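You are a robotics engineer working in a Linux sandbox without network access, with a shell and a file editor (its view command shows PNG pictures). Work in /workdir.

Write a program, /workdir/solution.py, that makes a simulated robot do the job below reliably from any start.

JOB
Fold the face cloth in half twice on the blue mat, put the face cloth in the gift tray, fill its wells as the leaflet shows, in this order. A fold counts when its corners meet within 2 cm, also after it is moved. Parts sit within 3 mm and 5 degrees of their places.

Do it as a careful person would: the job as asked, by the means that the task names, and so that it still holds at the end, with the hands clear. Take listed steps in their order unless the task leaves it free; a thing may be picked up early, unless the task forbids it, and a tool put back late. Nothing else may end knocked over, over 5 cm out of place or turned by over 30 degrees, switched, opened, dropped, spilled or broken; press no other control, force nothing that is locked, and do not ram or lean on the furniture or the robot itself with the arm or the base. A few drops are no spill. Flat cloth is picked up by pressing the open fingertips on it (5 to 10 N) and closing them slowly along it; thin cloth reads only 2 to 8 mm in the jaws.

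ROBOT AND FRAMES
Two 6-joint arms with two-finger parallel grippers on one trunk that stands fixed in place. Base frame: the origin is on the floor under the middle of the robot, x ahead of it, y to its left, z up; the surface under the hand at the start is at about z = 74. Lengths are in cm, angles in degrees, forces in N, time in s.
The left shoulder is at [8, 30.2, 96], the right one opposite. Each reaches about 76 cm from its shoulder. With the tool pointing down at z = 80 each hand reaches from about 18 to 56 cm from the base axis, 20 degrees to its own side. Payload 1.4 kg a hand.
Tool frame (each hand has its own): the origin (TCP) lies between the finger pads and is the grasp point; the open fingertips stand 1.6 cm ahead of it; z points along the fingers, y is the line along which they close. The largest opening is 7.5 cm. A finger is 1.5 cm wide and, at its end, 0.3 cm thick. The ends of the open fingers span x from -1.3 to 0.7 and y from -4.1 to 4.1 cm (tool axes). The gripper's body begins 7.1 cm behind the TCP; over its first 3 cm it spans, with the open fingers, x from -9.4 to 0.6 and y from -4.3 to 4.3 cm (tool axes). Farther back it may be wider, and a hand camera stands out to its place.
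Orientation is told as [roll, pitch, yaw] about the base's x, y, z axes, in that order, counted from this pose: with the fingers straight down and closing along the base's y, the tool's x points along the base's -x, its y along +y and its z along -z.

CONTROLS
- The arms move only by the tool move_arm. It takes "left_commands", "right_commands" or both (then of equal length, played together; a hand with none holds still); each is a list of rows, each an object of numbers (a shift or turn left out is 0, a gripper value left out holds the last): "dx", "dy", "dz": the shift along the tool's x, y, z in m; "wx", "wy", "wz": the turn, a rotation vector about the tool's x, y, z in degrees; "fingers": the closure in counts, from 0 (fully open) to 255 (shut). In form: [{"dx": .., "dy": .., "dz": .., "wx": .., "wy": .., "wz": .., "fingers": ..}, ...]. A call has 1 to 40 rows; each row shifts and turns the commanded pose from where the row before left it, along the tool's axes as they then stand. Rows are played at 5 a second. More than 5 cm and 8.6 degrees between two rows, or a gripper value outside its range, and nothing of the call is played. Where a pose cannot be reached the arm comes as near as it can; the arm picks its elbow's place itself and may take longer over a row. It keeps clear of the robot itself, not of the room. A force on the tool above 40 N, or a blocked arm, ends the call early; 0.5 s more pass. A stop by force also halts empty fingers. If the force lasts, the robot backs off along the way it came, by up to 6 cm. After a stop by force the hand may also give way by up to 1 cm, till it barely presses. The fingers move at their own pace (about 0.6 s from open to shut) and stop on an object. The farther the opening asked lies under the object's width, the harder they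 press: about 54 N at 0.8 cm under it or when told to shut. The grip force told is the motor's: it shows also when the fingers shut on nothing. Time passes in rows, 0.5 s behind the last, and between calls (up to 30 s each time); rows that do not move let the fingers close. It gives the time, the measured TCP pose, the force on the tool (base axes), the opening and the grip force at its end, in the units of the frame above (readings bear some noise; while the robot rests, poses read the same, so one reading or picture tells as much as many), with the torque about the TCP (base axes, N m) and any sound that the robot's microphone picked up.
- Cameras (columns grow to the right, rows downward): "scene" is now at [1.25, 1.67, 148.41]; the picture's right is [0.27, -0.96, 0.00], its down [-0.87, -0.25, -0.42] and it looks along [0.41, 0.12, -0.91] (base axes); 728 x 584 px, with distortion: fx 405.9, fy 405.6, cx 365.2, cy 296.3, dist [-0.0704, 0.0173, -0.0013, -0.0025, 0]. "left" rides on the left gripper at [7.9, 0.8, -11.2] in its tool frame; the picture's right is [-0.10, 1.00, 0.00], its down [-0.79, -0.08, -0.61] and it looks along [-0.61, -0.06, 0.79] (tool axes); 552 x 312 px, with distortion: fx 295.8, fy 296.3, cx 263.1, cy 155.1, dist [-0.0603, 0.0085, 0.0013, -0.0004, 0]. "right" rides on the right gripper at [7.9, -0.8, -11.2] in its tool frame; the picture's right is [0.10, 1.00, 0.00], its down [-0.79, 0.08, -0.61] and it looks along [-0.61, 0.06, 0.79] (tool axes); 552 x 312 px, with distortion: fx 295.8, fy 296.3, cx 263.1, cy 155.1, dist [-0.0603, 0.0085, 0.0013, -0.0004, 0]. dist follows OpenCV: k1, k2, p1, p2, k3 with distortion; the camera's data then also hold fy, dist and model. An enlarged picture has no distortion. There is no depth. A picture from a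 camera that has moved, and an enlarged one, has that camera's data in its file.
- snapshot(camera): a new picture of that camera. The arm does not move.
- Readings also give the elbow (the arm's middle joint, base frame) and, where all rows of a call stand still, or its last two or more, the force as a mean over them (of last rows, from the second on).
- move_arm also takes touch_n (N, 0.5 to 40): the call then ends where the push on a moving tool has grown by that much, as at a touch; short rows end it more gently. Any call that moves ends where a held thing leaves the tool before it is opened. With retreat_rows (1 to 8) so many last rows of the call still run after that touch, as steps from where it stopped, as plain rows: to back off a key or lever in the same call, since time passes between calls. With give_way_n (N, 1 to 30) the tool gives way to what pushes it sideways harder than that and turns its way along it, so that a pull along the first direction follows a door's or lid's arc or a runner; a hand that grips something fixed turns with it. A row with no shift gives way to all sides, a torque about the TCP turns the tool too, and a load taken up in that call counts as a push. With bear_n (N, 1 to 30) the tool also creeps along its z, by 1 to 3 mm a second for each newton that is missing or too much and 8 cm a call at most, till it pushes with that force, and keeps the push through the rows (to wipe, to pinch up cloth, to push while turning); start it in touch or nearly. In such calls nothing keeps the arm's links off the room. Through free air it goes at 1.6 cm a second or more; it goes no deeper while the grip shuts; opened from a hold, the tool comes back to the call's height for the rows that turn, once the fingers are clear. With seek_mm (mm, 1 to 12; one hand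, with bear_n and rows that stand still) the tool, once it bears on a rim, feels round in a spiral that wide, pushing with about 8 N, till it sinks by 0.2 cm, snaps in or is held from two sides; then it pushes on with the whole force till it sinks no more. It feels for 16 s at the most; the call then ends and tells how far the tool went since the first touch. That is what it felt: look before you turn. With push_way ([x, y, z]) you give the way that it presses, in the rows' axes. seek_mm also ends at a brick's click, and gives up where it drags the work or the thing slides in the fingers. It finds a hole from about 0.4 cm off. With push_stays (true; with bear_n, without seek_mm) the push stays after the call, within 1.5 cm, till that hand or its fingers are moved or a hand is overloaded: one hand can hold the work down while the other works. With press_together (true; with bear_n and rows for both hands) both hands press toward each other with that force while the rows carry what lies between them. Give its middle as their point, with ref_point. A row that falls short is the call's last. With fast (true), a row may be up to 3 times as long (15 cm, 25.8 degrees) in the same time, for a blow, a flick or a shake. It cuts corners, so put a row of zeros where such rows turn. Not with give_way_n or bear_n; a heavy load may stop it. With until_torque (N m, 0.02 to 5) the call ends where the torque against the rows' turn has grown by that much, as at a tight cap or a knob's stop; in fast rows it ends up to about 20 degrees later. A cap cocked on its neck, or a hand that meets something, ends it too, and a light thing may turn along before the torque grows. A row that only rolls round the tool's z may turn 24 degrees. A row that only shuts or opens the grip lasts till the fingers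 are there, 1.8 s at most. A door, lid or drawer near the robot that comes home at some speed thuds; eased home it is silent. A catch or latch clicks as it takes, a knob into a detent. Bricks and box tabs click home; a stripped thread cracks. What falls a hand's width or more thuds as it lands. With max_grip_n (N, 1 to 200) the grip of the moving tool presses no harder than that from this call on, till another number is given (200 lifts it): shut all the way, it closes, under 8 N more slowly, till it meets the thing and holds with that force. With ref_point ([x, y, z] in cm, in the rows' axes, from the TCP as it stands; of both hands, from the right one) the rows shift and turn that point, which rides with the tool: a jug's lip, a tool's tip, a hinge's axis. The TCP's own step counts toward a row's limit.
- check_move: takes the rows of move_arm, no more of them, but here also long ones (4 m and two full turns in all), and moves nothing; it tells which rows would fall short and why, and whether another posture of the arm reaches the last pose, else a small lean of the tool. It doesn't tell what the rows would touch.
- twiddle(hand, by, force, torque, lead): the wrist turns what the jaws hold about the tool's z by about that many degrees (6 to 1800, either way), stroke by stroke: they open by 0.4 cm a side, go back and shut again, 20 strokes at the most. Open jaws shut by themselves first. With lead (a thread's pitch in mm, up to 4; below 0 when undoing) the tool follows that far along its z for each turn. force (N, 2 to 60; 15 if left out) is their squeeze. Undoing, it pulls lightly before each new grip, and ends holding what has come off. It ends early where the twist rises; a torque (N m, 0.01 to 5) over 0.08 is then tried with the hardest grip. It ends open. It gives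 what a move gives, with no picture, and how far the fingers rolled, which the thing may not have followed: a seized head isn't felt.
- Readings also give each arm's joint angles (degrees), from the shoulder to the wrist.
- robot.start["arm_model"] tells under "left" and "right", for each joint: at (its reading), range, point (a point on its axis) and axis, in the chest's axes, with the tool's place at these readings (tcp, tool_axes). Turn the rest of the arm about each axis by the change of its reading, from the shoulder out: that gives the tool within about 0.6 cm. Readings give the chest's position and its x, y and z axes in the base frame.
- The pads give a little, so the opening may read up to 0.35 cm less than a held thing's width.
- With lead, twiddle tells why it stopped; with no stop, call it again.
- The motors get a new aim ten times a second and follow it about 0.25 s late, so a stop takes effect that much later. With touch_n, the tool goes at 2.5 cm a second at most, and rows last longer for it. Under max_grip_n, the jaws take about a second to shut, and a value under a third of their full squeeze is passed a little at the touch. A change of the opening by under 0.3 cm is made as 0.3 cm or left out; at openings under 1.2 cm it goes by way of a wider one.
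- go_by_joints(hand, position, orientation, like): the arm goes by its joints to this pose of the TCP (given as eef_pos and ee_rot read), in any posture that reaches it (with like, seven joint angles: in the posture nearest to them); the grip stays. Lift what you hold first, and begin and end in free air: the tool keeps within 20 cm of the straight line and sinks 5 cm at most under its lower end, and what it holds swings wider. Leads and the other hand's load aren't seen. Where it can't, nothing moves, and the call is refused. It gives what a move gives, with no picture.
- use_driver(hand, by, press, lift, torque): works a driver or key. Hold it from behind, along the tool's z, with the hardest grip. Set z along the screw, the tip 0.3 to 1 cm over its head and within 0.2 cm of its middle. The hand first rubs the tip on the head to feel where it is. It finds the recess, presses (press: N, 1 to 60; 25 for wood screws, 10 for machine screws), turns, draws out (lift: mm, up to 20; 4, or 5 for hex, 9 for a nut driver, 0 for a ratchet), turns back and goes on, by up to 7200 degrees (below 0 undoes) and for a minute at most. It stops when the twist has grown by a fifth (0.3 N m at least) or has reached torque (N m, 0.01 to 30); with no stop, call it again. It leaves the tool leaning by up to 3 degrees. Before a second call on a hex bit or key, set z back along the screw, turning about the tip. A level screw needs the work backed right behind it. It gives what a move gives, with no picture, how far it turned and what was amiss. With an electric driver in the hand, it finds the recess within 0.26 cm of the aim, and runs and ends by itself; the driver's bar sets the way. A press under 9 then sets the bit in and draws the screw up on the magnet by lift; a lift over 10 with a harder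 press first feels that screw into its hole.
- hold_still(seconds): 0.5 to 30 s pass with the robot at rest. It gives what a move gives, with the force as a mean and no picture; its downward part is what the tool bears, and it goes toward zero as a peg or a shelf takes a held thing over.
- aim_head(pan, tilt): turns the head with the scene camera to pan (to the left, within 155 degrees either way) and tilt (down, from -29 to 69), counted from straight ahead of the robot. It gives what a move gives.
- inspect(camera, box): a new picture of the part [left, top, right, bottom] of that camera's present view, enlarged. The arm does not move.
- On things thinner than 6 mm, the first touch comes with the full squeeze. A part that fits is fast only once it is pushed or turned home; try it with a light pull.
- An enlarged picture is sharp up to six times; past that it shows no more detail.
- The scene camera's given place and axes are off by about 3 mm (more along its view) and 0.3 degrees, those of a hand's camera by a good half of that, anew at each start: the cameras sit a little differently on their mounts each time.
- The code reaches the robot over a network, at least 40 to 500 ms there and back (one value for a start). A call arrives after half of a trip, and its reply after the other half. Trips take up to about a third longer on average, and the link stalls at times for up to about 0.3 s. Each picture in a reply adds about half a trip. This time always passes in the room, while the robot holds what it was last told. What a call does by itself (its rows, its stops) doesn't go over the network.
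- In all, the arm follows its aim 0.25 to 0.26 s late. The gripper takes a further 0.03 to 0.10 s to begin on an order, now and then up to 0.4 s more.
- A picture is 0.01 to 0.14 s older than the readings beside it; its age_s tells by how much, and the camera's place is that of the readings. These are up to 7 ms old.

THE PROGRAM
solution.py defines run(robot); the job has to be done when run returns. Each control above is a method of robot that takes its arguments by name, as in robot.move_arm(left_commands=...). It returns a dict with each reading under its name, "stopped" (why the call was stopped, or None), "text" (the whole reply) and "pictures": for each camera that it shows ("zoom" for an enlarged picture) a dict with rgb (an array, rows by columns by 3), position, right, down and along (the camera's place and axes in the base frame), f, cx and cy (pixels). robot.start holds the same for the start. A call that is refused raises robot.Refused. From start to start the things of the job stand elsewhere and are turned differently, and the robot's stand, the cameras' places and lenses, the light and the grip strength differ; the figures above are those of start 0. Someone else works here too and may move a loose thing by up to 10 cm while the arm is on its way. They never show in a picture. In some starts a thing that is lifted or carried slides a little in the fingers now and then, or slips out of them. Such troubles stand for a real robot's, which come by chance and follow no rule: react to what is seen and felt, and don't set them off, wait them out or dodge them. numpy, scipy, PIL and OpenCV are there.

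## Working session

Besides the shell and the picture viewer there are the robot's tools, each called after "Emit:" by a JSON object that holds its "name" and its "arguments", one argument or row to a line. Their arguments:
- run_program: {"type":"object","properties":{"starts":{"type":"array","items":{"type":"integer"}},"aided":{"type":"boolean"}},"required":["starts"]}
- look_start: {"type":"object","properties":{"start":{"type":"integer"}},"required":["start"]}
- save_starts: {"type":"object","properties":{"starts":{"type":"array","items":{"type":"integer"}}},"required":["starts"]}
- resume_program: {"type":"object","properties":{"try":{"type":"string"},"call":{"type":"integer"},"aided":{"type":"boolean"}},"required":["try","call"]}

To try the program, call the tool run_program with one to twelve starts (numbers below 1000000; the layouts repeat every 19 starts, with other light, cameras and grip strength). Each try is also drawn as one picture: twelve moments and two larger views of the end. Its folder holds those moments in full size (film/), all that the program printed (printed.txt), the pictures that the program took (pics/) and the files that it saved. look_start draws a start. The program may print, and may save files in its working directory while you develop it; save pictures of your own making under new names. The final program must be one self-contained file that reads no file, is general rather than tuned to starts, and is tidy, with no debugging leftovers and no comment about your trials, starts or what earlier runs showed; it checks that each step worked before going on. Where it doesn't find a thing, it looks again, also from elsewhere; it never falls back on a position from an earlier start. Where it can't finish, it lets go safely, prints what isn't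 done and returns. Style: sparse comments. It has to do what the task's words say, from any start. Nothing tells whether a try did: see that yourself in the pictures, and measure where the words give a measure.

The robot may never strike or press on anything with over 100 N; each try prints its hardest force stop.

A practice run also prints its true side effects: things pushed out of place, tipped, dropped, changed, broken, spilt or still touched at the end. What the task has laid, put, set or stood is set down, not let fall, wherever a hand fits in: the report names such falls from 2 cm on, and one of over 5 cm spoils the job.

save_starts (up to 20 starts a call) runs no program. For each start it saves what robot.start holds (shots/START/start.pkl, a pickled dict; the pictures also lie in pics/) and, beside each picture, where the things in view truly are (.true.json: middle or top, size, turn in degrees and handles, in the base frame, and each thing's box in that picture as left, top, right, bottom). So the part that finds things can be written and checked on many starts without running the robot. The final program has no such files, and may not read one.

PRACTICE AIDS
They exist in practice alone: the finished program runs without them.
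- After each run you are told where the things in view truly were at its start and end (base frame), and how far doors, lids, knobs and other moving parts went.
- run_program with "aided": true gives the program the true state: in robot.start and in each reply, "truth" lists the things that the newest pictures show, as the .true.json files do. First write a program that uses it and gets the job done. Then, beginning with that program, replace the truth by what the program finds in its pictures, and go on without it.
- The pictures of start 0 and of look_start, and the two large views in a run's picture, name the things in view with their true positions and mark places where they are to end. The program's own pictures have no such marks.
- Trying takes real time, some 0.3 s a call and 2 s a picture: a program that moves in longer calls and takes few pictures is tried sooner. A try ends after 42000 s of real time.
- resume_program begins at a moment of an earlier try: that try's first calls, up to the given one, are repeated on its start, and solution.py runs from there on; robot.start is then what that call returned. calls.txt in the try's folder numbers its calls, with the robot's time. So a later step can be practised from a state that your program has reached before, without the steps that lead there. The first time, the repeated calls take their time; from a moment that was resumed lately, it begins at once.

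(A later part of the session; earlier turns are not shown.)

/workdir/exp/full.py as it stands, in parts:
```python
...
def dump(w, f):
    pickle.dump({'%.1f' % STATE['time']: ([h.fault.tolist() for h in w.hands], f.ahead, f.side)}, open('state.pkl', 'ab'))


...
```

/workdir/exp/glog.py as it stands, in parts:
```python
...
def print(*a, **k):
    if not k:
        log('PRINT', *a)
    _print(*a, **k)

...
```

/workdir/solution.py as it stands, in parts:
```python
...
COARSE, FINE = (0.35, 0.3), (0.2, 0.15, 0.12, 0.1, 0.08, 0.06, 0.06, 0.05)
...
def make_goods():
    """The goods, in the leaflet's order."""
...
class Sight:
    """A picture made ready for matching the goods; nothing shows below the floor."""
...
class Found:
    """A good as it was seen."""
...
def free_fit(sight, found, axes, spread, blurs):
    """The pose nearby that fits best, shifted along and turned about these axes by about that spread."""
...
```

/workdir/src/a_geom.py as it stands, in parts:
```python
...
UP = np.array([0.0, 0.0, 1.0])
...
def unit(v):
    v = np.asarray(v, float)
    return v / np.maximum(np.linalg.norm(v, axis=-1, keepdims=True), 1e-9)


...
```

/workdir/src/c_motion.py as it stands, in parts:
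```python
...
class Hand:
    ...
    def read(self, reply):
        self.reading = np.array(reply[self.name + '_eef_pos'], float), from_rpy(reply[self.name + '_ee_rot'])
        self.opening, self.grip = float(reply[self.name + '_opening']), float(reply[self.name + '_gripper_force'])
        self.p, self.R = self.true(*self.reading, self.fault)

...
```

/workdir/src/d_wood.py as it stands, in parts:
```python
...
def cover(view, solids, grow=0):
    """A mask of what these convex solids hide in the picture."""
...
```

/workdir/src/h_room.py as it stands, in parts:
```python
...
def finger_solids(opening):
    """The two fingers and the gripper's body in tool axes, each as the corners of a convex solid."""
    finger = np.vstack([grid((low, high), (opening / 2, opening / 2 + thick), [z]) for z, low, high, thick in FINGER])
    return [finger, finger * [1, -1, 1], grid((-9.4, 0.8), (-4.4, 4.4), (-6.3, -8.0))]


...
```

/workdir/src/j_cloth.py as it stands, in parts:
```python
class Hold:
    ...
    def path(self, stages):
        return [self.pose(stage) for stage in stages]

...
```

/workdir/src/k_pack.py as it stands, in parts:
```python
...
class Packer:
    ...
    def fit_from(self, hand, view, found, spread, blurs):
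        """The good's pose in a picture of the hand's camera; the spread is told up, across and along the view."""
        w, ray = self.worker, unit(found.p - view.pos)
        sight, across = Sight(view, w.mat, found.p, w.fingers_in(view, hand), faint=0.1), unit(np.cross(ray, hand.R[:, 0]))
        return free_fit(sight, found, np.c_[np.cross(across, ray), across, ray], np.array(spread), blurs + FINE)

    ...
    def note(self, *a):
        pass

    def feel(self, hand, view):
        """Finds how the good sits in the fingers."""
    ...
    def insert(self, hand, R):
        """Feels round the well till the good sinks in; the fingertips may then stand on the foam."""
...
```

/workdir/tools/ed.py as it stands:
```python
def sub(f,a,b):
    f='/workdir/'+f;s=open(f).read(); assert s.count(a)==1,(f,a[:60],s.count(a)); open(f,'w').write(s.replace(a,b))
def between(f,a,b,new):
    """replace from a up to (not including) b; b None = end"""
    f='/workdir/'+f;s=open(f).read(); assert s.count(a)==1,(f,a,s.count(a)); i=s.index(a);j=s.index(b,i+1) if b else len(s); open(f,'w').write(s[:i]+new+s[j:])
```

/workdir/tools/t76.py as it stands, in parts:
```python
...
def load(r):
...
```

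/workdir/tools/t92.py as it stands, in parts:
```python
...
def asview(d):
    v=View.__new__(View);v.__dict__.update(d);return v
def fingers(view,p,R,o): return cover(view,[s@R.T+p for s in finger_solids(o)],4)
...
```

```bash
cd /workdir; awk '/PLAN soap/{f=1} f{print}' data/r046_438/log.txt | grep -v "wood \|try_well" | cut -c1-150 | head -60; echo; awk '/PLAN bottle/{f=1} f{print}' data/r046_447/log.txt | grep -v "wood \|try_well" | cut -c1-150 | sed -n '1,50p'
```

```text
 478/1801 PLAN soap [45.2 64.8 77.2] tilt 1 s1.20 [44.6 64.3 77.2] t0 y126.0 -> left yaw 396 lean 20 w6.4 fit 0.9 None
 485/1808    1r  l[-8.7 59.2 98.9] e[-3 -5 -1] Fz-2 o7.49 [44.6 64.3 77.2] t0 y126.0
 489/1814    18r  l[43.  63.3 84.6] e[0 1 3] Fz0 o7.49 [44.6 64.3 77.2] t0 y126.0
 489/1816     pick d[-5  1 -2] r[-1  1  0] s0.91 [44.6 64.3 77.2] t0 y126.0
 491/1818    2r  l[43.1 63.9 82.3] e[0 0 5] Fz-0 o7.49 [44.6 64.3 77.2] t0 y126.0
 492/1820    1r  l[43.2 63.9 81.8] e[0 0 0] Fz-0 o7.49 [44.6 64.3 77.2] t0 y126.0
 492/1821     pick d[0 0 0] r[0 0 0] s0.91 [44.6 64.3 77.2] t0 y126.0
 493/1823    1r  l[43.4 64.2 80.2] e[-2  0  0] Fz1 o7.49 [44.6 64.3 77.2] t0 y126.0
 494/1824    1r  l[43.7 64.2 80.2] e[ 1  0 -1] Fz0 o7.49 [44.6 64.3 77.2] t0 y126.0
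 495/1826    2r  l[44.3 64.6 78.5] e[2 0 0] Fz1 o7.49 [44.6 64.3 77.2] t0 y126.0
 496/1827    1r  l[44.2 64.5 78.4] e[ 1 -1 -1] Fz-1 o7.49 [44.6 64.3 77.2] t0 y126.0
 497/1829    1r max_grip_n  l[44.3 64.6 78.6] e[2 1 1] Fz3 o6.40 [44.6 64.5 77.2] t4 y125.0
 498/1833    1r  l[44.2 64.6 79.8] e[-1  0 -4] Fz-2 o6.40 [44.4 64.4 78.3] t4 y125.0
 499/1835    1r  l[44.2 64.6 80.2] e[-1  0  0] Fz-1 o6.40 [44.5 64.4 78.7] t4 y125.0
 506/1854    36r  l[40.9 -8.  82.9] e[-1  0  5] Fz-0 o6.36 [41.1 -8.5 79.5] t1 y95.0 WELL[-1  0]
 506/1855     feel d[1 0 2] r[0 1 0] s0.48 [41.1 -8.5 79.5] t1 y95.0 WELL[-1  0]
 506/1856     tray x[-0.2  0.  -0.  -0.1 -0.1  0. ] sd[2.3 1.8 1.5 0.5 1.  0.6]
 506/1856     well d[  2   1 -43] r[ 0 -1  0] s0.00 [41.1 -8.5 79.5] t1 y95.0 WELL[-1  0]
 509/1860    5r  l[41.  -8.1 81. ] e[-1 -1 -2] Fz1 o6.36 [41.2 -8.4 77.5] t1 y95.0 WELL[0 1]
 509/1862     feel d[0 0 0] r[0 1 0] s0.56 [41.2 -8.4 77.5] t1 y95.0 WELL[0 1]
 509/1862     tray x[-0.   0.   0.1  0.1  0.1  0. ] sd[1.4 1.3 1.2 0.3 0.6 0.5]
 509/1862     well d[  0   0 -23] r[ 0 -1  0] s0.00 [41.2 -8.4 77.5] t1 y95.0 WELL[0 1]
 511/1867    3r  l[40.9 -8.1 80.3] e[ 0 -1 -1] Fz4 o6.36 [41.2 -8.4 76.9] t1 y95.0 WELL[0 1]
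 511/1867     AIM soap left lean 20 w 6.4 [-0.  1.]
 513/1873    8r bear_n  l[41.  -8.1 80.3] e[0 0 0] Fz4 o6.36 [41.2 -8.4 76.9] t1 y95.0 WELL[0 1]
 514/1877    5r  l[40.8 -8.1 80.3] e[ 1 -1 -3] Fz-1 o6.36 [41.2 -8.4 76.9] t2 y94.0 WELL[0 1]
 516/1881    5r  l[40.9 -8.1 80.6] e[1 0 0] Fz0 o6.36 [41.1 -8.4 77.2] t2 y94.0 WELL[-1  1]
 518/1885    4r  l[40.8 -8.1 80.7] e[1 0 1] Fz0 o6.36 [41.1 -8.4 77.4] t2 y94.0 WELL[-1  1]
 519/1889    4r  l[40.7 -8.1 80.8] e[0 0 2] Fz1 o6.36 [41.1 -8.4 77.4] t2 y94.0 WELL[-1  1]
 519/1889     AIM soap left lean 20 w 6.4 [-1.  1.]
 521/1895    8r bear_n  l[40.7 -8.1 80.2] e[0 0 0] Fz7 o6.36 [41.1 -8.4 76.9] t2 y94.0 WELL[-1  1]
 523/1899    5r  l[41.  -8.  80.6] e[-2  0 -3] Fz1 o6.36 [41.2 -8.4 77.2] t2 y95.0 WELL[0 1]
 524/1902    4r  l[41.1 -8.  80.6] e[-1  1 -2] Fz1 o6.36 [41.3 -8.4 77.2] t2 y94.0 WELL[1 1]
 526/1906    4r  l[41.1 -8.  80.5] e[-1  1 -3] Fz-1 o6.36 [41.3 -8.4 77.1] t1 y94.0 WELL[1 1]
 527/1910    4r  l[41.  -8.1 81.1] e[-2  0  3] Fz0 o6.36 [41.3 -8.4 77.7] t2 y94.0 WELL[1 1]
 527/1910     AIM soap left lean 20 w 6.4 [1. 1.]
 529/1915    8r bear_n  l[41.  -8.  80.2] e[0 0 0] Fz7 o6.36 [41.3 -8.4 76.9] t1 y94.0 WELL[1 1]
 531/1919    5r  l[41.1 -8.  80.3] e[ 2 -1 -5] Fz1 o6.36 [41.2 -8.4 76.9] t1 y94.0 WELL[0 1]
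 532/1923    5r  l[40.9 -8.  80.8] e[ 1 -1  0] Fz-0 o6.36 [41.2 -8.3 77.4] t1 y94.0 WELL[0 2]
 534/1927    4r  l[40.9 -7.9 80.8] e[ 1 -1  0] Fz-0 o6.36 [41.2 -8.3 77.4] t1 y94.0 WELL[0 2]
 535/1931    4r  l[40.8 -7.7 81.3] e[0 2 5] Fz5 o6.32 [41.1 -8.  77.9] t2 y95.0 WELL[-1  5]
 535/1931     AIM soap left lean 20 w 6.4 [-1.  5.]
 537/1936    8r bear_n  l[40.8 -7.6 81.2] e[0 0 0] Fz7 o6.32 [41.1 -8.  77.9] t2 y95.0 WELL[-1  5]
 538/1940    4r  l[40.8 -7.8 81.1] e[-1  4  3] Fz12 o6.32 [41.1 -8.1 77.9] t3 y94.0 WELL[-1  4]
 540/1944    4r  l[40.9 -7.8 81. ] e[0 5 2] Fz16 o6.32 [41.1 -8.1 77.9] t3 y94.0 WELL[-1  4]
 541/1949    4r  l[40.8 -7.9 80.9] e[0 3 1] Fz19 o6.32 [41.1 -8.1 77.8] t3 y94.0 WELL[-1  4]
 543/1953    4r  l[40.8 -7.9 80.9] e[0 3 1] Fz18 o6.32 [41.2 -8.2 77.9] t3 y94.0 WELL[0 3]
 543/1953     AIM soap left lean 20 w 6.4 [-0.  3.]
 545/1962    8r bear_n  l[40.8 -8.4 80.6] e[0 0 0] Fz1 o6.32 [41.2 -8.6 77.2] t2 y94.0 WELL[ 0 -1]
 546/1967    5r  l[40.8 -8.4 80.9] e[ 3 -3  1] Fz1 o6.32 [41.2 -8.5 77.5] t1 y95.0 WELL[0 0]
 548/1973    4r  l[40.7 -8.4 80.9] e[ 2 -3  1] Fz1 o6.32 [41.2 -8.6 77.5] t1 y95.0 WELL[ 0 -1]
 549/1977    4r  l[40.6 -8.2 80.6] e[ 2 -2 -2] Fz1 o6.32 [41.1 -8.4 77.2] t1 y95.0 WELL[-1  1]
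 550/1984    4r  l[40.6 -8.2 81.1] e[ 1 -1  2] Fz0 o6.32 [41.  -8.4 77.7] t1 y94.0 WELL[-1  1]
 550/1984     AIM soap left lean 20 w 6.4 [-1.  1.]
 553/1992    8r bear_n  l[40.5 -8.2 80.2] e[0 0 0] Fz5 o6.32 [41.  -8.4 76.9] t1 y94.0 WELL[-1  1]
 554/1999    6r  l[41.  -8.  80.4] e[-5  0 -4] Fz-1 o6.32 [41.1 -8.4 77. ] t3 y94.0 WELL[ 0 -1]
 556/2004    5r  l[41.1 -8.  80.7] e[-3  0 -1] Fz1 o6.32 [41.2 -8.4 77.3] t2 y94.0 WELL[ 1 -1]
 557/2008    4r  l[41.2 -8.  80.7] e[-3  0 -1] Fz-1 o6.32 [41.2 -8.4 77.3] t2 y94.0 WELL[ 1 -1]
 559/2014    4r  l[41.2 -8.  80.9] e[-3  0  1] Fz1 o6.32 [41.2 -8.4 77.5] t2 y94.0 WELL[ 1 -1]
 559/2014     AIM soap left lean 20 w 6.4 [ 1. -1.]

 462/1756 PLAN bottle [42.4 57.9 78.7] tilt 0 s1.26 [43.  58.2 78.7] t0 y-131.0 -> left yaw 0 lean 40 w3.2 fit 0.9 None
 468/1762    1r  l[-8.3 59.5 99. ] e[0 0 0] Fz-0 o5.05 [43.  58.2 78.7] t0 y-131.0
 472/1768    18r  l[37.5 57.6 83.8] e[-2 -3  0] Fz1 o5.05 [43.  58.2 78.7] t0 y-131.0
 472/1771     pick d[-3  5 -4] r[-2  1 -1] s1.07 [43.  58.2 78.7] t0 y-131.0
 474/1774    2r  l[38.9 58.3 81.4] e[-1 -2 -1] Fz2 o5.05 [43.  58.2 78.7] t0 y-131.0
 475/1775    1r  l[39.2 58.6 81.6] e[1 1 1] Fz1 o5.05 [43.  58.2 78.7] t0 y-131.0
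 475/1776     pick d[-1 -1  1] r[ 0  0 -1] s0.94 [43.  58.2 78.7] t0 y-131.0
 476/1778    1r  l[40.1 58.4 80.4] e[1 0 1] Fz2 o5.05 [43.  58.2 78.7] t0 y-131.0
 477/1779    1r  l[40.  58.4 80.2] e[0 0 0] Fz1 o5.05 [43.  58.2 78.7] t0 y-131.0
 478/1781    2r  l[41.1 58.3 78.9] e[-1 -1  0] Fz1 o5.05 [43.  58.2 78.7] t0 y-131.0
 480/1784    1r max_grip_n  l[41.2 58.4 78.9] e[0 0 0] Fz0 o3.07 [43.  58.4 78.7] t0 y-131.0
 481/1788    1r  l[41.2 58.5 80.7] e[ 0  0 -3] Fz-1 o3.17 [42.9 58.3 78.7] t0 y-134.0
 487/1802    27r  l[59.9 -0.6 82.8] e[ 1 -3  1] Fz-1 o3.04 [61.1 -1.1 80.7] t1 y-165.0 WELL[ 1 -3]
 487/1804     feel d[3 1 0] r[0 0 0] s0.43 [61.1 -1.1 80.7] t1 y-165.0 WELL[ 1 -3]
 487/1805     tray x[-0.2 -0.1 -0.3  0.  -0.   0.1] sd[2.3 2.4 2.8 1.1 0.8 1. ]
 487/1805     well d[  1   2 -40] r[0 0 0] s0.00 [61.1 -1.1 80.7] t1 y-165.0 WELL[ 1 -3]
 489/1809    4r  l[60.  -0.2 81.3] e[0 2 0] Fz3 o3.04 [61.2 -0.7 79.2] t1 y-165.0 WELL[1 1]
 489/1811     feel d[0 0 0] r[0 0 0] s0.39 [61.2 -0.7 79.2] t1 y-165.0 WELL[1 1]
 489/1811     tray x[-0.  -0.  -0.1 -0.   0.  -0. ] sd[1.3 1.5 1.6 0.6 0.4 0.6]
 489/1811     well d[  0  -2 -25] r[0 0 0] s0.00 [61.2 -0.7 79.2] t1 y-165.0 WELL[1 1]
 491/1815    3r  l[59.9 -0.3 80.5] e[-2  1 -1] Fz-1 o3.04 [61.1 -0.7 78.4] t2 y-165.0 WELL[0 1]
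 493/1819    4r  l[60.  -0.4 80.7] e[-1  0  1] Fz2 o3.04 [61.2 -0.8 78.6] t2 y-165.0 WELL[1 0]
 493/1819     AIM bottle left lean 40 w 3.2 [1. 0.]
 495/1825    8r bear_n  l[60.  -0.4 80.3] e[0 0 0] Fz6 o3.04 [61.3 -0.8 78.3] t2 y-165.0 WELL[2 0]
 496/1829    5r  l[60.  -0.4 80.4] e[ 2 -1 -3] Fz3 o3.04 [61.3 -0.8 78.3] t2 y-164.0 WELL[2 0]
 498/1834    5r  l[59.8 -0.3 80.7] e[ 0 -1 -1] Fz-1 o3.04 [61.1 -0.7 78.5] t1 y-164.0 WELL[0 0]
 498/1834     AIM bottle left lean 40 w 3.2 [ 0. -0.]
 500/1840    8r bear_n  l[59.9 -0.4 80.3] e[0 0 0] Fz6 o3.04 [61.3 -0.8 78.3] t1 y-164.0 WELL[ 2 -1]
 502/1844    5r  l[60.  -0.3 80.5] e[-3  3 -4] Fz1 o3.04 [61.2 -0.7 78.4] t3 y-164.0 WELL[1 0]
 503/1848    5r  l[60.1 -0.5 80.8] e[-1  0 -1] Fz1 o3.04 [61.4 -0.9 78.7] t3 y-164.0 WELL[ 4 -1]
 505/1852    4r  l[60.2 -0.4 80.6] e[ 0  1 -3] Fz2 o3.04 [61.4 -0.9 78.4] t3 y-165.0 WELL[ 4 -1]
 506/1856    5r  l[60.2 -0.6 81. ] e[-1 -1  1] Fz0 o3.04 [61.4 -0.9 78.9] t4 y-165.0 WELL[ 4 -1]
 506/1856     AIM bottle left lean 40 w 3.2 [ 4. -0.]
 508/1862    8r bear_n  l[60.4 -0.7 80.4] e[0 0 0] Fz5 o3.04 [61.6 -1.  78.5] t8 y-164.0 WELL[ 6 -2]
 510/1866    5r  l[60.3 -0.4 80.6] e[ 3 -2 -3] Fz-0 o3.04 [61.4 -0.9 78.5] t8 y-164.0 WELL[ 4 -1]
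 512/1870    5r  l[60.1 -0.2 81.1] e[ 1 -1  2] Fz1 o3.04 [61.3 -0.8 79.1] t6 y-164.0 WELL[ 2 -1]
 513/1873    4r  l[60.1 -0.2 81.2] e[ 1 -1  2] Fz3 o3.04 [61.3 -0.7 79.2] t6 y-164.0 WELL[2 0]
 514/1876    3r  l[60.1 -0.3 80.9] e[ 1 -2 -1] Fz2 o3.04 [61.3 -0.8 78.8] t6 y-164.0 WELL[ 2 -1]
 514/1876     AIM bottle left lean 40 w 3.2 [ 3. -0.]
 516/1881    8r bear_n  l[60.3 -0.4 80.4] e[0 0 0] Fz6 o3.04 [61.5 -0.9 78.5] t9 y-164.0 WELL[ 5 -1]
 518/1885    5r  l[59.8 -0.6 80.5] e[ 0 -1 -5] Fz3 o3.04 [61.2 -0.7 78.4] t5 y-164.0 WELL[1 0]
 520/1889    5r  l[59.7 -0.2 80.7] e[-2  3 -2] Fz0 o3.04 [61.  -0.6 78.6] t0 y-164.0 WELL[-1  0]
 521/1893    5r  l[59.6 -0.3 80.8] e[-3  2 -2] Fz-1 o3.04 [60.9 -0.6 78.6] t1 y-164.0 WELL[-2  0]
 523/1896    4r  l[59.7 -0.5 80.9] e[-1  1  0] Fz-0 o3.04 [61.1 -0.8 78.8] t1 y-164.0 WELL[ 1 -1]
 523/1896     AIM bottle left lean 40 w 3.2 [ 1. -1.]
 525/1902    8r bear_n  l[59.8 -0.6 80.3] e[0 0 0] Fz6 o3.04 [61.2 -0.8 78.3] t1 y-164.0 WELL[ 1 -1]
 526/1905    5r  l[59.7 -0.3 80.5] e[ 1 -1 -5] Fz-0 o3.04 [60.9 -0.7 78.4] t0 y-164.0 WELL[-2 -1]
 528/1909    5r  l[59.6 -0.2 80.9] e[ 0  0 -1] Fz-1 o3.04 [60.9 -0.6 78.7] t1 y-164.0 WELL[-2  0]
 528/1909     AIM bottle left lean 40 w 3.2 [-2. -0.]
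 530/1914    8r bear_n  l[59.9 -0.3 80.2] e[0 0 0] Fz5 o3.04 [61.2 -0.8 78.3] t0 y-164.0 WELL[ 1 -1]
```

```bash
cd /workdir; sed -n 135,304p src/f_goods.py; ls data | grep -c r039; ls data/r039_*/g*feel.pkl | wc -l
```

```text
        spots = self.soften(grey, 0.1) - self.soften(grey, 0.35)
        dots = self.soften(grey, 0.14) - self.soften(grey, 0.3)
        dots /= np.maximum(ndi.maximum_filter(dots, 1 + 2 * int(0.25 * self.scale)), 0.06)
        self.maps['tips'] = (dots * abs(dots)).clip(-0.5) * np.minimum(1, self.get('white cream', 0) + 0.3)
        self.maps['bristles'] = np.clip(self.soften(np.minimum(abs(spots), 0.15), 0.4) / 0.1, 0, 1) ** 2

    def soften(self, image, blur):
        return cv2.GaussianBlur(image, (0, 0), max(0.3, blur * self.scale))

    def get(self, names, blur):
        if (names, blur) not in self.maps:
            image = sum(self.maps[n] for n in names.split())
            if names == 'tips':
                image = ndi.maximum_filter(image, 1 + 2 * int(2.2 * blur * self.scale))
            image = self.soften(image, blur)
            self.maps[names, blur] = image * np.hypot(1, 0.75 * blur * self.scale) if names == 'slant' else np.minimum(image, 1)
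        return self.maps[names, blur]

    def ink(self, found):
        """How strongly print shows where the good's word should be."""
        facing = unit(self.view.pos - found.p) @ found.R[:, 1]
        word = grid(np.arange(-1.1, 1.1, 0.05), [np.sign(facing) * found.good.size[1] / 2], [found.good.word_height])
        px = self.view.project(word @ found.R.T + found.p)
        return sample(self.maps['grey'], px).std() * (abs(facing) > 0.2) * sample(self.open, px).min()

    def reads_upside_down(self, found):
        return bool(found.good.word_height) and self.ink(found.flipped()) > 0.02 + 2.5 * self.ink(found)

    def score(self, good, places, axes, blur):
        """How well the edges and the colours agree, for each of these poses."""
        axes, places = np.asarray(axes, np.float32), np.asarray(places, np.float32)[:, None]
        eye = (self.view.pos.astype(np.float32) - places) @ axes
        back = axes.swapaxes(1, 2)
        a, b = (((eye - good.points) * n).sum(-1) > 0 for n in (good.one, good.other))
        points, spots = good.points @ back + places, good.spots @ back + places
        px = self.view.project(points)
        t = self.view.project(points + 0.1 * good.tangents @ back) - px
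        weight = np.where(good.smooth, a ^ b, a | b) * sample(self.open, px) * (points[..., 2] > self.floor)
        slant = sample(self.get('slant', blur), px)
        agree = -(slant[..., 0] * (t[..., 0] ** 2 - t[..., 1] ** 2) + slant[..., 1] * 2 * t[..., 0] * t[..., 1])
        agree = np.tanh(1.5 * agree / ((t * t).sum(-1) + 0.1))
        edges = (agree * weight).sum(1) / (weight.sum(1) + 3)
        px = self.view.project(spots)
        facing = np.clip(((eye - good.spots) * good.normals).sum(-1) / np.linalg.norm(eye, axis=-1), 0, 0.5)
        facing, total, count = facing * sample(self.open, px) * (spots[..., 2] > self.floor), 0, 0
        for paint, which in good.paints.items():
            seen = facing[:, which].sum(1) + 1.5
            share, shown = (sample(self.get(paint, blur / 2), px[:, which]) * facing[:, which]).sum(1) / seen, 1 - 1.5 / seen
            total, count = total + share, count + shown
            if paint == 'tips':
                edges += 0.8 * (share - 0.5 * shown)
        return edges + 0.6 * (total + 0.05) / (count + 0.2)


def climb(score, x, spread, blurs, count=160):
    """Finds the best x nearby: random trials, drawn ever closer round the best ones."""
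    dice, x, spread = np.random.default_rng(0), np.array(x, float), np.array(spread, float)
    shape = np.diag(spread ** 2)
    for blur in blurs:
        trials = np.vstack([x, dice.multivariate_normal(x, shape, count)])
        best = trials[np.argsort(-score(trials, blur))[:count // 8]]
        weights = np.linspace(1, 0.2, len(best))
        shape = 0.3 * shape + 0.7 * np.cov((best - x).T, aweights=weights) + 0.25 * np.outer(best[0] - x, best[0] - x)
        x = np.average(best, 0, weights)
    return x, float(score(x[None], blurs[-1])[0])


class Found:
    """A good as it was seen."""

    def __init__(self, good, p, R, score=0.0):
        self.good, self.p, self.R, self.score = good, p, R, score

    def solid(self):
        return self.good.hull @ self.R.T + self.p

    def flipped(self):
        """The same, with its top and bottom swapped."""
        return Found(self.good, self.p, self.R * [1, -1, -1])


def turns_left(R):
    """By how many quarter turns a good with these axes is from standing upright."""
    return int(round(1 - R[2, 2]))


def seated(good, tray):
    return Found(good, tray.well(good.name) + UP * good.size[2] / 2, turn(UP, tray.pose[2] + 90))


def free_fit(sight, found, axes, spread, blurs):
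    """The pose nearby that fits best, shifted along and turned about these axes by about that spread."""
    def poses(x):
        x = x * spread
        return found.p + x[:, :3] @ axes.T, from_rotvec(x[:, 3:] @ axes.T) @ found.R

    def score(x, blur):
        return sight.score(found.good, *poses(x), blur) - 0.01 * (np.sqrt(1 + dot(x, x)) - 1)
    x, value = climb(score, np.zeros(6), np.ones(6), blurs)
    return Found(found.good, *(a[0] for a in poses(x[None])), value)


class Ground:
    """How high above the mat the things are on which a good may lie."""
    CELL, LOW = 0.1, np.array([0.0, -70.0])

    def __init__(self, board, tray, cloth_packed):
        compartment = tray.HEIGHT + 0.4 if cloth_packed else tray.FLOOR
        parts = [(board, board.OUTLINE, board.HEIGHT), (tray, tray.OUTLINE, tray.HEIGHT), (tray, tray.INLAY, tray.FOAM),
                 (tray, rectangle((9.5, 9.5), tray.COMPARTMENT[:2]), compartment)]
        self.exact = np.zeros((1700, 900), np.float32)
        for thing, outline, height in parts + [(tray, well, tray.FLOOR) for well in tray.WELLS.values()]:
            cv2.fillConvexPoly(self.exact, self.cells(thing.world(at(outline, 0))), height)
        self.least, self.most = cv2.erode(self.exact, np.ones((7, 7))), cv2.dilate(self.exact, np.ones((7, 7)))

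    def cells(self, points):
        return np.round((points[..., :2] - self.LOW) / self.CELL).clip(0, [899, 1699]).astype(np.int32)

    def under(self, points, heights):
        cells = self.cells(points)
        return heights[cells[..., 1], cells[..., 0]]

    def rest(self, good, rest, x):
        """Poses from rows of (x, y, yaw, two tilts), let down on the ground, and how unlikely each is."""
        places, axes, tilt = at(x[:, :2], MAT_Z), from_rotvec(x[:, 2:3] * UP) @ rest, at(x[:, 3:], 0)
        low = self.under(places, self.least)
        uneven = self.under(good.hull @ axes.swapaxes(1, 2) + places[:, None], self.most).max(1) > low
        axes = from_rotvec(tilt * uneven[:, None]) @ axes
        hull = good.hull @ axes.swapaxes(1, 2)
        heights = self.under(hull + places[:, None], self.exact)
        on_low = low - hull[..., 2].min(1)
        on_high = np.where(heights > low[:, None], heights - hull[..., 2], 0).max(1)
        gap = np.minimum(abs(on_low - on_high), np.linalg.norm(tilt, axis=1) / 10 + (on_high > on_low))
        gap *= uneven & (self.under(places, self.most) == low)
        places[:, 2] += np.maximum(on_low, on_high)
        return places, axes, 0.08 * gap + (1e-3 if good.round else 3e-3) * np.linalg.norm(tilt, axis=1)


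def settle_fit(sight, good, rest, x, ground, spread, blurs):
    def score(x, blur):
        places, axes, odd = ground.rest(good, rest, x)
        return sight.score(good, places, axes, blur) - odd - good.odds(rest)
    x, value = climb(score, x, spread, blurs)
    places, axes, _ = ground.rest(good, rest, x[None])
    return Found(good, places[0], axes[0], value)


def refit(sight, found, ground, spread, blurs):
    rest = found.good.levelled(found.R)
    return settle_fit(sight, found.good, rest, np.r_[found.p[:2], 0, to_rotvec(found.R @ rest.T)[:2]], ground, spread, blurs)


def seek_good(sight, good, ground, area):
    """The likeliest pose of a good within that outline."""
    cue = sight.get(good.cue, 0.9) - 0.7 * sight.get(good.cue, 3.0)
    rows, cols = np.nonzero((cue == ndi.maximum_filter(cue, int(3 * sight.scale))) & (cue > 0.03) & (sight.open > 0))
    peaks = sight.view.on_level(np.c_[cols, rows], MAT_Z + 2.8)[np.argsort(-cue[rows, cols])]
    seeds, steps = [], np.arange(-1.8, 1.9, 0.6)
    for peak in peaks[outside_by(area, peaks) < 0][:5]:
        for k, rest in enumerate(good.rests):
            upright = abs(rest[2, 2]) > 0.9
            yaws = [0] if good.round and upright else np.arange(0, 180 if good.name == 'soap' or upright else 360, 15)
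            x = grid(peak[0] + steps, peak[1] + steps, yaws, [0], [0])
            value = sight.score(good, *ground.rest(good, rest, x)[:2], 0.3)
            seeds.append((value.max(), k, x[value.argmax()]))
    seeds.sort(key=lambda seed: -seed[0])
    seeds = [seed for seed in seeds if seed[1] == 0][:2] + [seed for seed in seeds if seed[1] > 0][:3]
    found = [settle_fit(sight, good, good.rests[k], x, ground, (0.4, 0.4, 7, 10, 10), (0.25, 0.2, 0.15, 0.12, 0.08, 0.08))
             for _, k, x in seeds]
    return max(found, key=lambda one: one.score, default=None)
12
149
```

```bash
cd /workdir; cat > tools/t137.py <<'E'
"""held good: fits at several slides down, against the true slide"""
exec(open('/workdir/tools/fake.py').read())
import glob
from multiprocessing import Pool
NAMES = dict(tin='balm tin', fizzer='bath fizzer', bottle='bath oil bottle', brush='nail brush', soap='lilac soap')
G={g.name:g for g in make_goods()}
def one(f):
    d=pickle.load(open(f,'rb'));v=asview(d['view'],View);g=G[d['name']];p,R=d['before']
    t=d['truth'][NAMES[g.name]];hidden=cover(v,[s@d['R'].T+d['p'] for s in finger_solids(d['o'])],4)
    ray=unit(p-v.pos);sight=Sight(v,d['mat'],p,hidden,faint=0.1);across=unit(np.cross(ray,d['R'][:,0]));A=np.c_[np.cross(across,ray),across,ray]
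    fits=[free_fit(sight,Found(g,p-UP*s,R),A,np.array((0.2,0.08,0.15,0.2,0.4,0.3)),FINE) for s in (0,.7,1.4,2.1)]
    return f[14:28],g.name,p[2]-t['centre'][2],(p-t['centre'])[:2],[x.score for x in fits],[x.p[2]-t['centre'][2] for x in fits]
fs=sorted(sum((glob.glob('/workdir/data/r%s_*/g*feel.pkl'%r) for r in sys.argv[1:]),[]))
with Pool(2) as P: out=P.map(one,fs)
pickle.dump(out,open('/tmp/t137.pkl','wb'))
np.set_printoptions(precision=2,suppress=True,floatmode='fixed',sign=' ')
for o in out:
    s=np.array(o[4])
    if abs(o[2])>.6 or s.max()>s[0]+.03: print(o[0],'%-6s slid %.1f'%o[1:3],o[3],s,np.array(o[5]))
print(len(out))
E
time python3 tools/t137.py 046 039
```

```text
r039_288/g025_ bottle slid -0.7 [ 1.12 -0.07] [ 0.86  0.83  0.44  0.60] [-0.48 -0.66 -2.16 -1.14]
r039_293/g030_ brush  slid -1.0 [-0.45  1.49] [ 0.48  0.75  0.60  0.49] [-0.43 -0.16 -1.12 -3.53]
r039_303/g041_ soap   slid 0.8 [-0.54  0.14] [ 0.90  0.92  0.92  0.87] [-0.06 -0.08 -0.11 -0.19]
r046_437/g035_ brush  slid 0.7 [ 0.44 -0.13] [ 0.96  0.99  0.97  0.93] [-0.09 -0.11 -0.21 -0.19]
r046_438/g039_ soap   slid 1.8 [ 0.25  0.47] [ 0.48  0.91  0.95  0.95] [ 1.60  0.01  0.00 -0.03]
r046_438/g041_ soap   slid 1.7 [ 0.21  0.41] [ 0.56  0.76  0.80  0.80] [ 1.64  0.02  0.02 -0.05]
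r046_438/g043_ soap   slid 1.4 [ 0.23  0.54] [ 0.63  1.02  1.05  1.04] [ 1.32 -0.20 -0.22 -0.26]
r046_446/g036_ soap   slid 0.9 [-0.35  0.19] [ 0.83  0.83  0.83  0.80] [ 0.44  0.41 -0.05 -0.03]
r046_447/g023_ bottle slid 1.6 [-0.51  0.11] [ 0.43  0.77  0.81  0.80] [ 1.46 -0.02 -0.02 -0.03]
r046_447/g025_ bottle slid 1.5 [-0.69  0.33] [ 0.39  0.80  0.83  0.82] [ 1.47 -0.01  0.00 -0.02]
r046_447/g027_ bottle slid 0.7 [-0.24  0.34] [ 0.41  0.47  0.51  0.50] [ 1.14 -0.96 -0.95 -0.98]
284
real	2m20.425s
user	4m23.142s
sys	0m5.016s
```

```bash
cd /workdir; python3 - <<'E'
import sys; sys.path.insert(0,'tools')
from ed import *
f='src/k_pack.py'
between(f,'''        """Finds how the good sits in the fingers."""''',"        grip.p, grip.R = hand.R.T @ (seen.p",'''        """Finds how the good sits in the fingers; it may have slid down in them."""
        grip = hand.load
        starts = [Found(grip.good, hand.p + hand.R @ grip.p - UP * slide, hand.R @ grip.R) for slide in (0, 0.9, 1.8)]
        fits = [self.fit_from(hand, view, start, (0.2, 0.08, 0.15, 0.2, 0.4, 0.3), ()) for start in starts]
        seen = max(fits, key=lambda fit: fit.score + 0.12 * (fit is fits[0]))
        self.note('feel', hand, view, seen, starts[0])
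''')
E
awk '/PLAN soap/{f=1} f{print}' data/r046_444/log.txt | grep -v "wood \|try_well" | cut -c10-150 | awk '/feel|AIM|bear_n|PLAN|PRINT|seat|max_grip|tray x/' | head -50; echo;  awk '/PLAN brush/{f=1} f{print}' data/r046_448/log.txt | grep -v "wood \|try_well" | cut -c10-150 | awk '/feel|AIM|bear_n|PLAN|PRINT|seat|max_grip|tray x/' | head -30
```

```text
 PLAN soap [40.  58.3 77.2] tilt 0 s1.22 [38.8 58.1 77.2] t0 y-35.0 -> left yaw 325 lean 30 w2.4 fit 1.0 None
    1r max_grip_n  l[38.3 59.2 78.3] e[ 1  0 -1] Fz2 o2.35 [39.  58.3 77.2] t0 y-34.0
     feel d[0 1 0] r[0 2 1] s0.91 [ 43.  -10.9  81.2] t2 y-89.0 WELL[1 2]
     tray x[-0.  -0.2 -0.3 -0.2 -0.1  0.1] sd[2.3 5.  1.7 1.3 2.3 0.7]
     feel d[0 0 0] r[0 0 0] s0.96 [ 43.  -10.7  79.4] t1 y-88.0 WELL[1 4]
     tray x[ 0.1 -0.   0.   0.  -0.   0. ] sd[1.5 2.1 1.5 0.6 0.3 0.4]
     AIM soap left lean 30 w 2.4 [-2.  2.]
    8r bear_n  l[ 43.7 -10.6  79. ] e[0 0 0] Fz5 o2.35 [ 43.1 -11.   78. ] t0 y-88.0 WELL[2 1]
     AIM soap left lean 30 w 2.4 [-5.  0.]
    8r bear_n  l[ 43.6 -10.1  79. ] e[0 0 0] Fz6 o2.35 [ 43.  -10.6  78. ] t0 y-88.0 WELL[1 5]
     AIM soap left lean 30 w 2.4 [-1.  2.]
    8r bear_n  l[ 43.6 -10.7  79. ] e[0 0 0] Fz5 o2.35 [ 43.1 -11.1  78. ] t0 y-88.0 WELL[2 0]
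     AIM soap left lean 30 w 2.4 [-4.  3.]
    8r bear_n  l[ 43.9 -10.4  79. ] e[0 0 0] Fz5 o2.35 [ 43.3 -10.8  78. ] t0 y-88.0 WELL[4 3]
     AIM soap left lean 30 w 2.4 [-5. -0.]
    8r bear_n  l[ 43.4 -10.3  79. ] e[0 0 0] Fz7 o2.35 [ 43.  -10.7  78. ] t0 y-88.0 WELL[1 4]
     AIM soap left lean 30 w 2.4 [-8.  0.]
    8r bear_n  l[43.6 -9.9 79. ] e[0 0 0] Fz6 o2.35 [ 43.  -10.4  78. ] t0 y-88.0 WELL[1 7]
     AIM soap left lean 30 w 2.4 [0. 2.]
    8r bear_n  l[ 43.6 -10.8  79. ] e[0 0 0] Fz6 o2.35 [ 43.1 -11.2  78. ] t0 y-88.0 WELL[ 2 -1]
     AIM soap left lean 30 w 2.4 [-1.  2.]
    8r bear_n  l[ 43.9 -10.6  79. ] e[0 0 0] Fz5 o2.35 [ 43.2 -11.1  78. ] t0 y-88.0 WELL[3 0]
     AIM soap left lean 30 w 2.4 [-2. -0.]
    8r bear_n  l[ 43.4 -10.5  79. ] e[0 0 0] Fz8 o2.35 [ 42.9 -10.9  78. ] t1 y-88.0 WELL[0 2]
     AIM soap left lean 30 w 2.4 [-5.  1.]
    8r bear_n  l[ 43.8 -10.1  79. ] e[0 0 0] Fz7 o2.35 [ 43.1 -10.7  78. ] t0 y-88.0 WELL[2 4]
     AIM soap left lean 30 w 2.4 [-7.  0.]
    8r bear_n  l[ 43.5 -10.   79. ] e[0 0 0] Fz9 o2.35 [ 42.9 -10.5  78. ] t0 y-88.0 WELL[0 6]
     AIM soap left lean 30 w 2.4 [-1.  4.]
    8r bear_n  l[ 43.8 -10.8  79. ] e[0 0 0] Fz4 o2.35 [ 43.3 -11.2  78. ] t0 y-88.0 WELL[4 0]
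     AIM soap left lean 30 w 2.4 [-1. -0.]
    8r bear_n  l[ 43.4 -10.9  77.8] e[0 0 0] Fz7 o2.35 [ 43.  -11.3  76.8] t0 y-88.0 WELL[ 1 -1]
     seat soap in 1.29 (1.6) free 1.35 d[ 7 -4 -8] t5 [ 43.  -11.3  76.8] t0 y-88.0 WELL[ 1 -1]
     seat soap in 1.29 (1.6) free 1.35 d[ 7 -4 -8] t5 [ 43.  -11.3  76.8] t0 y-88.0 WELL[ 1 -1]
     seat tin in 1.36 (1.9) free 1.38 d[ 0 -2  0] t2 [ 49.1 -15.9  75.9] t0 y-154.0 WELL[ 0 -2]
     seat tin in 0.99 (0.8) free 1.38 d[ 0 -2  0] t2 [ 49.1 -15.9  75.9] t0 y-154.0 WELL[ 0 -2]
     seat fizzer in 1.39 (1.1) free 1.39 d[-1  0 -1] t1 [ 49.1 -21.9  76.1] t0 y120.0 WELL[-1  1]
     seat fizzer in 1.31 (3.2) free 1.39 d[-1  0 -1] t1 [ 49.1 -21.9  76.1] t0 y120.0 WELL[-1  1]
     seat bottle in 1.34 (0.4) free 1.35 d[ 6 -1 -7] t1 [49.1 -9.6 78.3] t0 y5.0 WELL[1 1]
     seat bottle in 0.72 (6.1) free 1.35 d[ 6 -1 -7] t1 [49.1 -9.6 78.3] t0 y5.0 WELL[1 1]
     seat brush in 1.57 (2.3) free 1.63 d[ 2 -4 -5] t5 [ 43.  -20.7  76.2] t0 y91.0 WELL[-1 -1]
     seat brush in 1.06 (2.8) free 1.63 d[ 2 -4 -5] t5 [ 43.  -20.7  76.2] t0 y91.0 WELL[-1 -1]
 PRINT The cloth is folded and in the tray, and the wells are filled.

 PLAN brush [44.7 32.1 75.7] tilt 0 s1.52 [44.8 32.7 75.7] t0 y145.0 -> left yaw 324 lean 40 w2.6 fit 0.8 None
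 PRINT Trying again, as the brush is not where it was.
 PLAN brush [43.4 26.7 75.7] tilt 0 s1.51 [43.5 27.2 75.7] t0 y145.0 -> left yaw 324 lean 40 w2.6 fit 0.8 None
    1r max_grip_n  l[42.5 27.3 76.4] e[2 0 0] Fz1 o2.52 [43.4 27.1 75.8] t0 y145.0
     feel d[-1  0 -1] r[0 0 1] s0.60 [ 39.  -22.2  79.9] t1 y88.0 WELL[ 0 -1]
     tray x[ 0.2  0.1 -0.1  0.1  0.2  0. ] sd[1.8 2.2 1.8 0.7 0.6 0.5]
     feel d[ 1  0 -2] r[0 1 0] s0.71 [ 38.7 -22.2  78.7] t1 y88.0 WELL[-3 -1]
     tray x[ 0.  -0.1 -0.1 -0.1 -0.1 -0. ] sd[1.3 1.9 1.5 0.5 0.4 0.4]
     AIM brush left lean 40 w 2.6 [ 4. -2.]
    8r bear_n  l[ 38.9 -22.8  78. ] e[0 0 0] Fz6 o2.52 [ 39.  -22.9  77.3] t3 y87.0 WELL[ 0 -8]
     AIM brush left lean 40 w 2.6 [ 2. -0.]
    8r bear_n  l[ 38.9 -22.2  78. ] e[0 0 0] Fz6 o2.52 [ 39.  -22.3  77.3] t2 y87.0 WELL[ 0 -2]
     AIM brush left lean 40 w 2.6 [4. 1.]
    8r bear_n  l[ 39.  -22.9  78. ] e[0 0 0] Fz7 o2.52 [ 39.1 -23.   77.4] t2 y88.0 WELL[ 1 -8]
     AIM brush left lean 40 w 2.6 [1. 2.]
    8r bear_n  l[ 39.1 -22.3  78.1] e[0 0 0] Fz5 o2.52 [ 39.1 -22.4  77.4] t2 y88.0 WELL[ 1 -2]
     AIM brush left lean 40 w 2.6 [ 2. -1.]
    8r bear_n  l[ 38.8 -22.3  78. ] e[0 0 0] Fz6 o2.52 [ 38.9 -22.4  77.3] t1 y88.0 WELL[-1 -2]
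     AIM brush left lean 40 w 2.6 [-2. -0.]
    8r bear_n  l[ 39.1 -22.1  77.2] e[0 0 0] Fz6 o2.52 [ 39.1 -22.3  76.6] t1 y88.0 WELL[ 1 -1]
     seat brush in 1.52 (2.1) free 1.63 d[ 2 -4 -5] t6 [ 39.1 -22.3  76.2] t0 y88.0 WELL[ 1 -1]
     seat brush in 1.03 (2.4) free 1.63 d[ 2 -4 -5] t6 [ 39.1 -22.3  76.2] t0 y88.0 WELL[ 1 -1]
 PLAN soap [44.2 56.6 77.2] tilt 0 s1.10 [44.4 57.4 77.2] t0 y151.0 -> left yaw 331 lean 20 w2.4 fit 0.9 None
    1r max_grip_n  l[43.4 57.7 78.6] e[2 0 0] Fz-1 o2.33 [44.4 57.5 77.2] t0 y151.0
     feel d[-2 -1  1] r[0 0 0] s1.05 [ 39.2 -12.8  80.9] t1 y87.0 WELL[-2  0]
     tray x[ 0.2  0.1  0.1  0.  -0.   0.1] sd[2.4 4.6 1.6 1.5 0.7 0.6]
     feel d[0 0 0] r[0 0 0] s1.01 [ 39.3 -12.6  79.5] t1 y87.0 WELL[-1  2]
     tray x[ 0. -0. -0.  0. -0. -0.] sd[1.6 2.  1.1 0.6 0.3 0.4]
     AIM soap left lean 20 w 2.4 [-3. -1.]
    8r bear_n  l[ 39.5 -12.8  78.1] e[0 0 0] Fz4 o2.33 [ 39.5 -12.8  76.8] t0 y87.0 WELL[1 0]
```

```bash
cd /workdir; python3 tools/t76.py 045 | cut -c1-170
```

```text
045_418  1 one [ 0.8  1.5 -0.5  1.9] mat [ 0.3  1.5 -0.1  1.6  0.4  0.5] 1.6 d [-0.1 -0.4  0.  -0.5 -0.1 -0.4] 1.1  right 0 15 held 1.35 50
045_419  1 one [ 0.4  1.2 -0.7  1. ] mat [-0.1  0.8  0.2  2.1  0.6  0.7] 2.1 d [ 0.2 -0.1  0.  -0.2 -0.2 -0.3] 1.9  left 0 -15 held 1.40 48
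045_421  1 one [ 0.3  1.1 -0.3  1.6] mat [-0.1  1.1 -0.3  1.4  0.   0.5] 1.5 d [-0.3 -0.6 -0.3 -0.6 -0.2 -0. ] 1.0  right 0 0 held 1.26 30
045_422  1 one [ 0.1  0.8 -0.6  1.4] mat [-0.4  0.9 -0.7  0.8  0.3  0.2] 1.1 d [ 0.4  0.1 -0.1 -0.3 -0.3  0.1] 1.0  right 0 0 held 1.37 53
045_424  1 one [ 0.2  0.9 -0.1  1.2] mat [-0.3  0.8  0.   1.1  0.1 -0.1] 1.2 d [ 0.3  0.   0.2 -0.1  0.1 -0.1] 1.2  right 0 0 held 1.26 34
045_426  1 one [ 0.7  1.4 -0.9  1.9] mat [ 0.3  1.3 -0.4  0.9  0.3  0.5] 1.3 d [ 0.  -0.1 -0.1 -0.  -0.5  0.1] 1.3  right 0 0 held 1.31 46
045_429  1 one [ 0.6  1.2 -0.   1. ] mat [-0.   1.1 -0.   1.9 -0.1  0.6] 1.9 d [ 0.2 -0.1  0.3  0.2  0.2  0.3] 2.1  right 0 0 held 1.36 132
045_431  1 one [ 0.6  0.6 -0.2  2.3] mat [ 0.2  0.8 -0.1 -0.6 -0.  -0.3] 1.4 d [-3.7  8.1 -6.6  6.2 -7.5  5.5] 9.6  right 0 0 held 1.14 43
045_432  1 one [ 0.7  1.4 -0.1  1.4] mat [ 0.3  1.4 -0.2  2.1  0.7  0.3] 2.1 d [-0.4 -0.9 -0.5 -0.8 -0.9 -0.5] 1.6  right 0 0 held 1.33 45
045_434  1 one [0.6 1.1 0.2 1. ] mat [ 0.1  0.9 -0.1  1.5 -0.4  0.1] 1.5 d [-1.4 -0.4 -1.   0.3 -1.1  0.5] 2.1  left 2 15 held 1.22 139
045_435  1 one [ 0.9  1.3 -0.3  1.5] mat [ 0.3  1.4 -0.6  1.2 -0.2  0.3] 1.4 d [0.4 0.1 0.4 0.3 0.3 0.6] 1.6  left 2 0 held 1.19 121
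045_436  1 one [ 0.6  0.8 -0.2  1.5] mat [ 0.2  0.8 -0.4  0.9 -0.1 -0.3] 1.3 d [ 0.  -0.3 -0.2 -0.4 -0.2 -0.2] 1.0  left 0 0 held 1.30 302
one [ 0.54  1.1  -0.32  1.49] [0.22 0.26 0.3  0.39]
mat [ 0.07  1.06 -0.22  1.25  0.14  0.25] [0.23 0.26 0.24 0.7  0.32 0.32]
d [-0.36  0.46 -0.66  0.34 -0.88  0.47] [1.11 2.33 1.84 1.81 2.03 1.54]
now [0.34 0.28 1.64]
static lead, moving lead, aside, end shift, end run [-0.1   0.18 -0.02  0.09 -0.41] [0.26 0.14 1.63]
```

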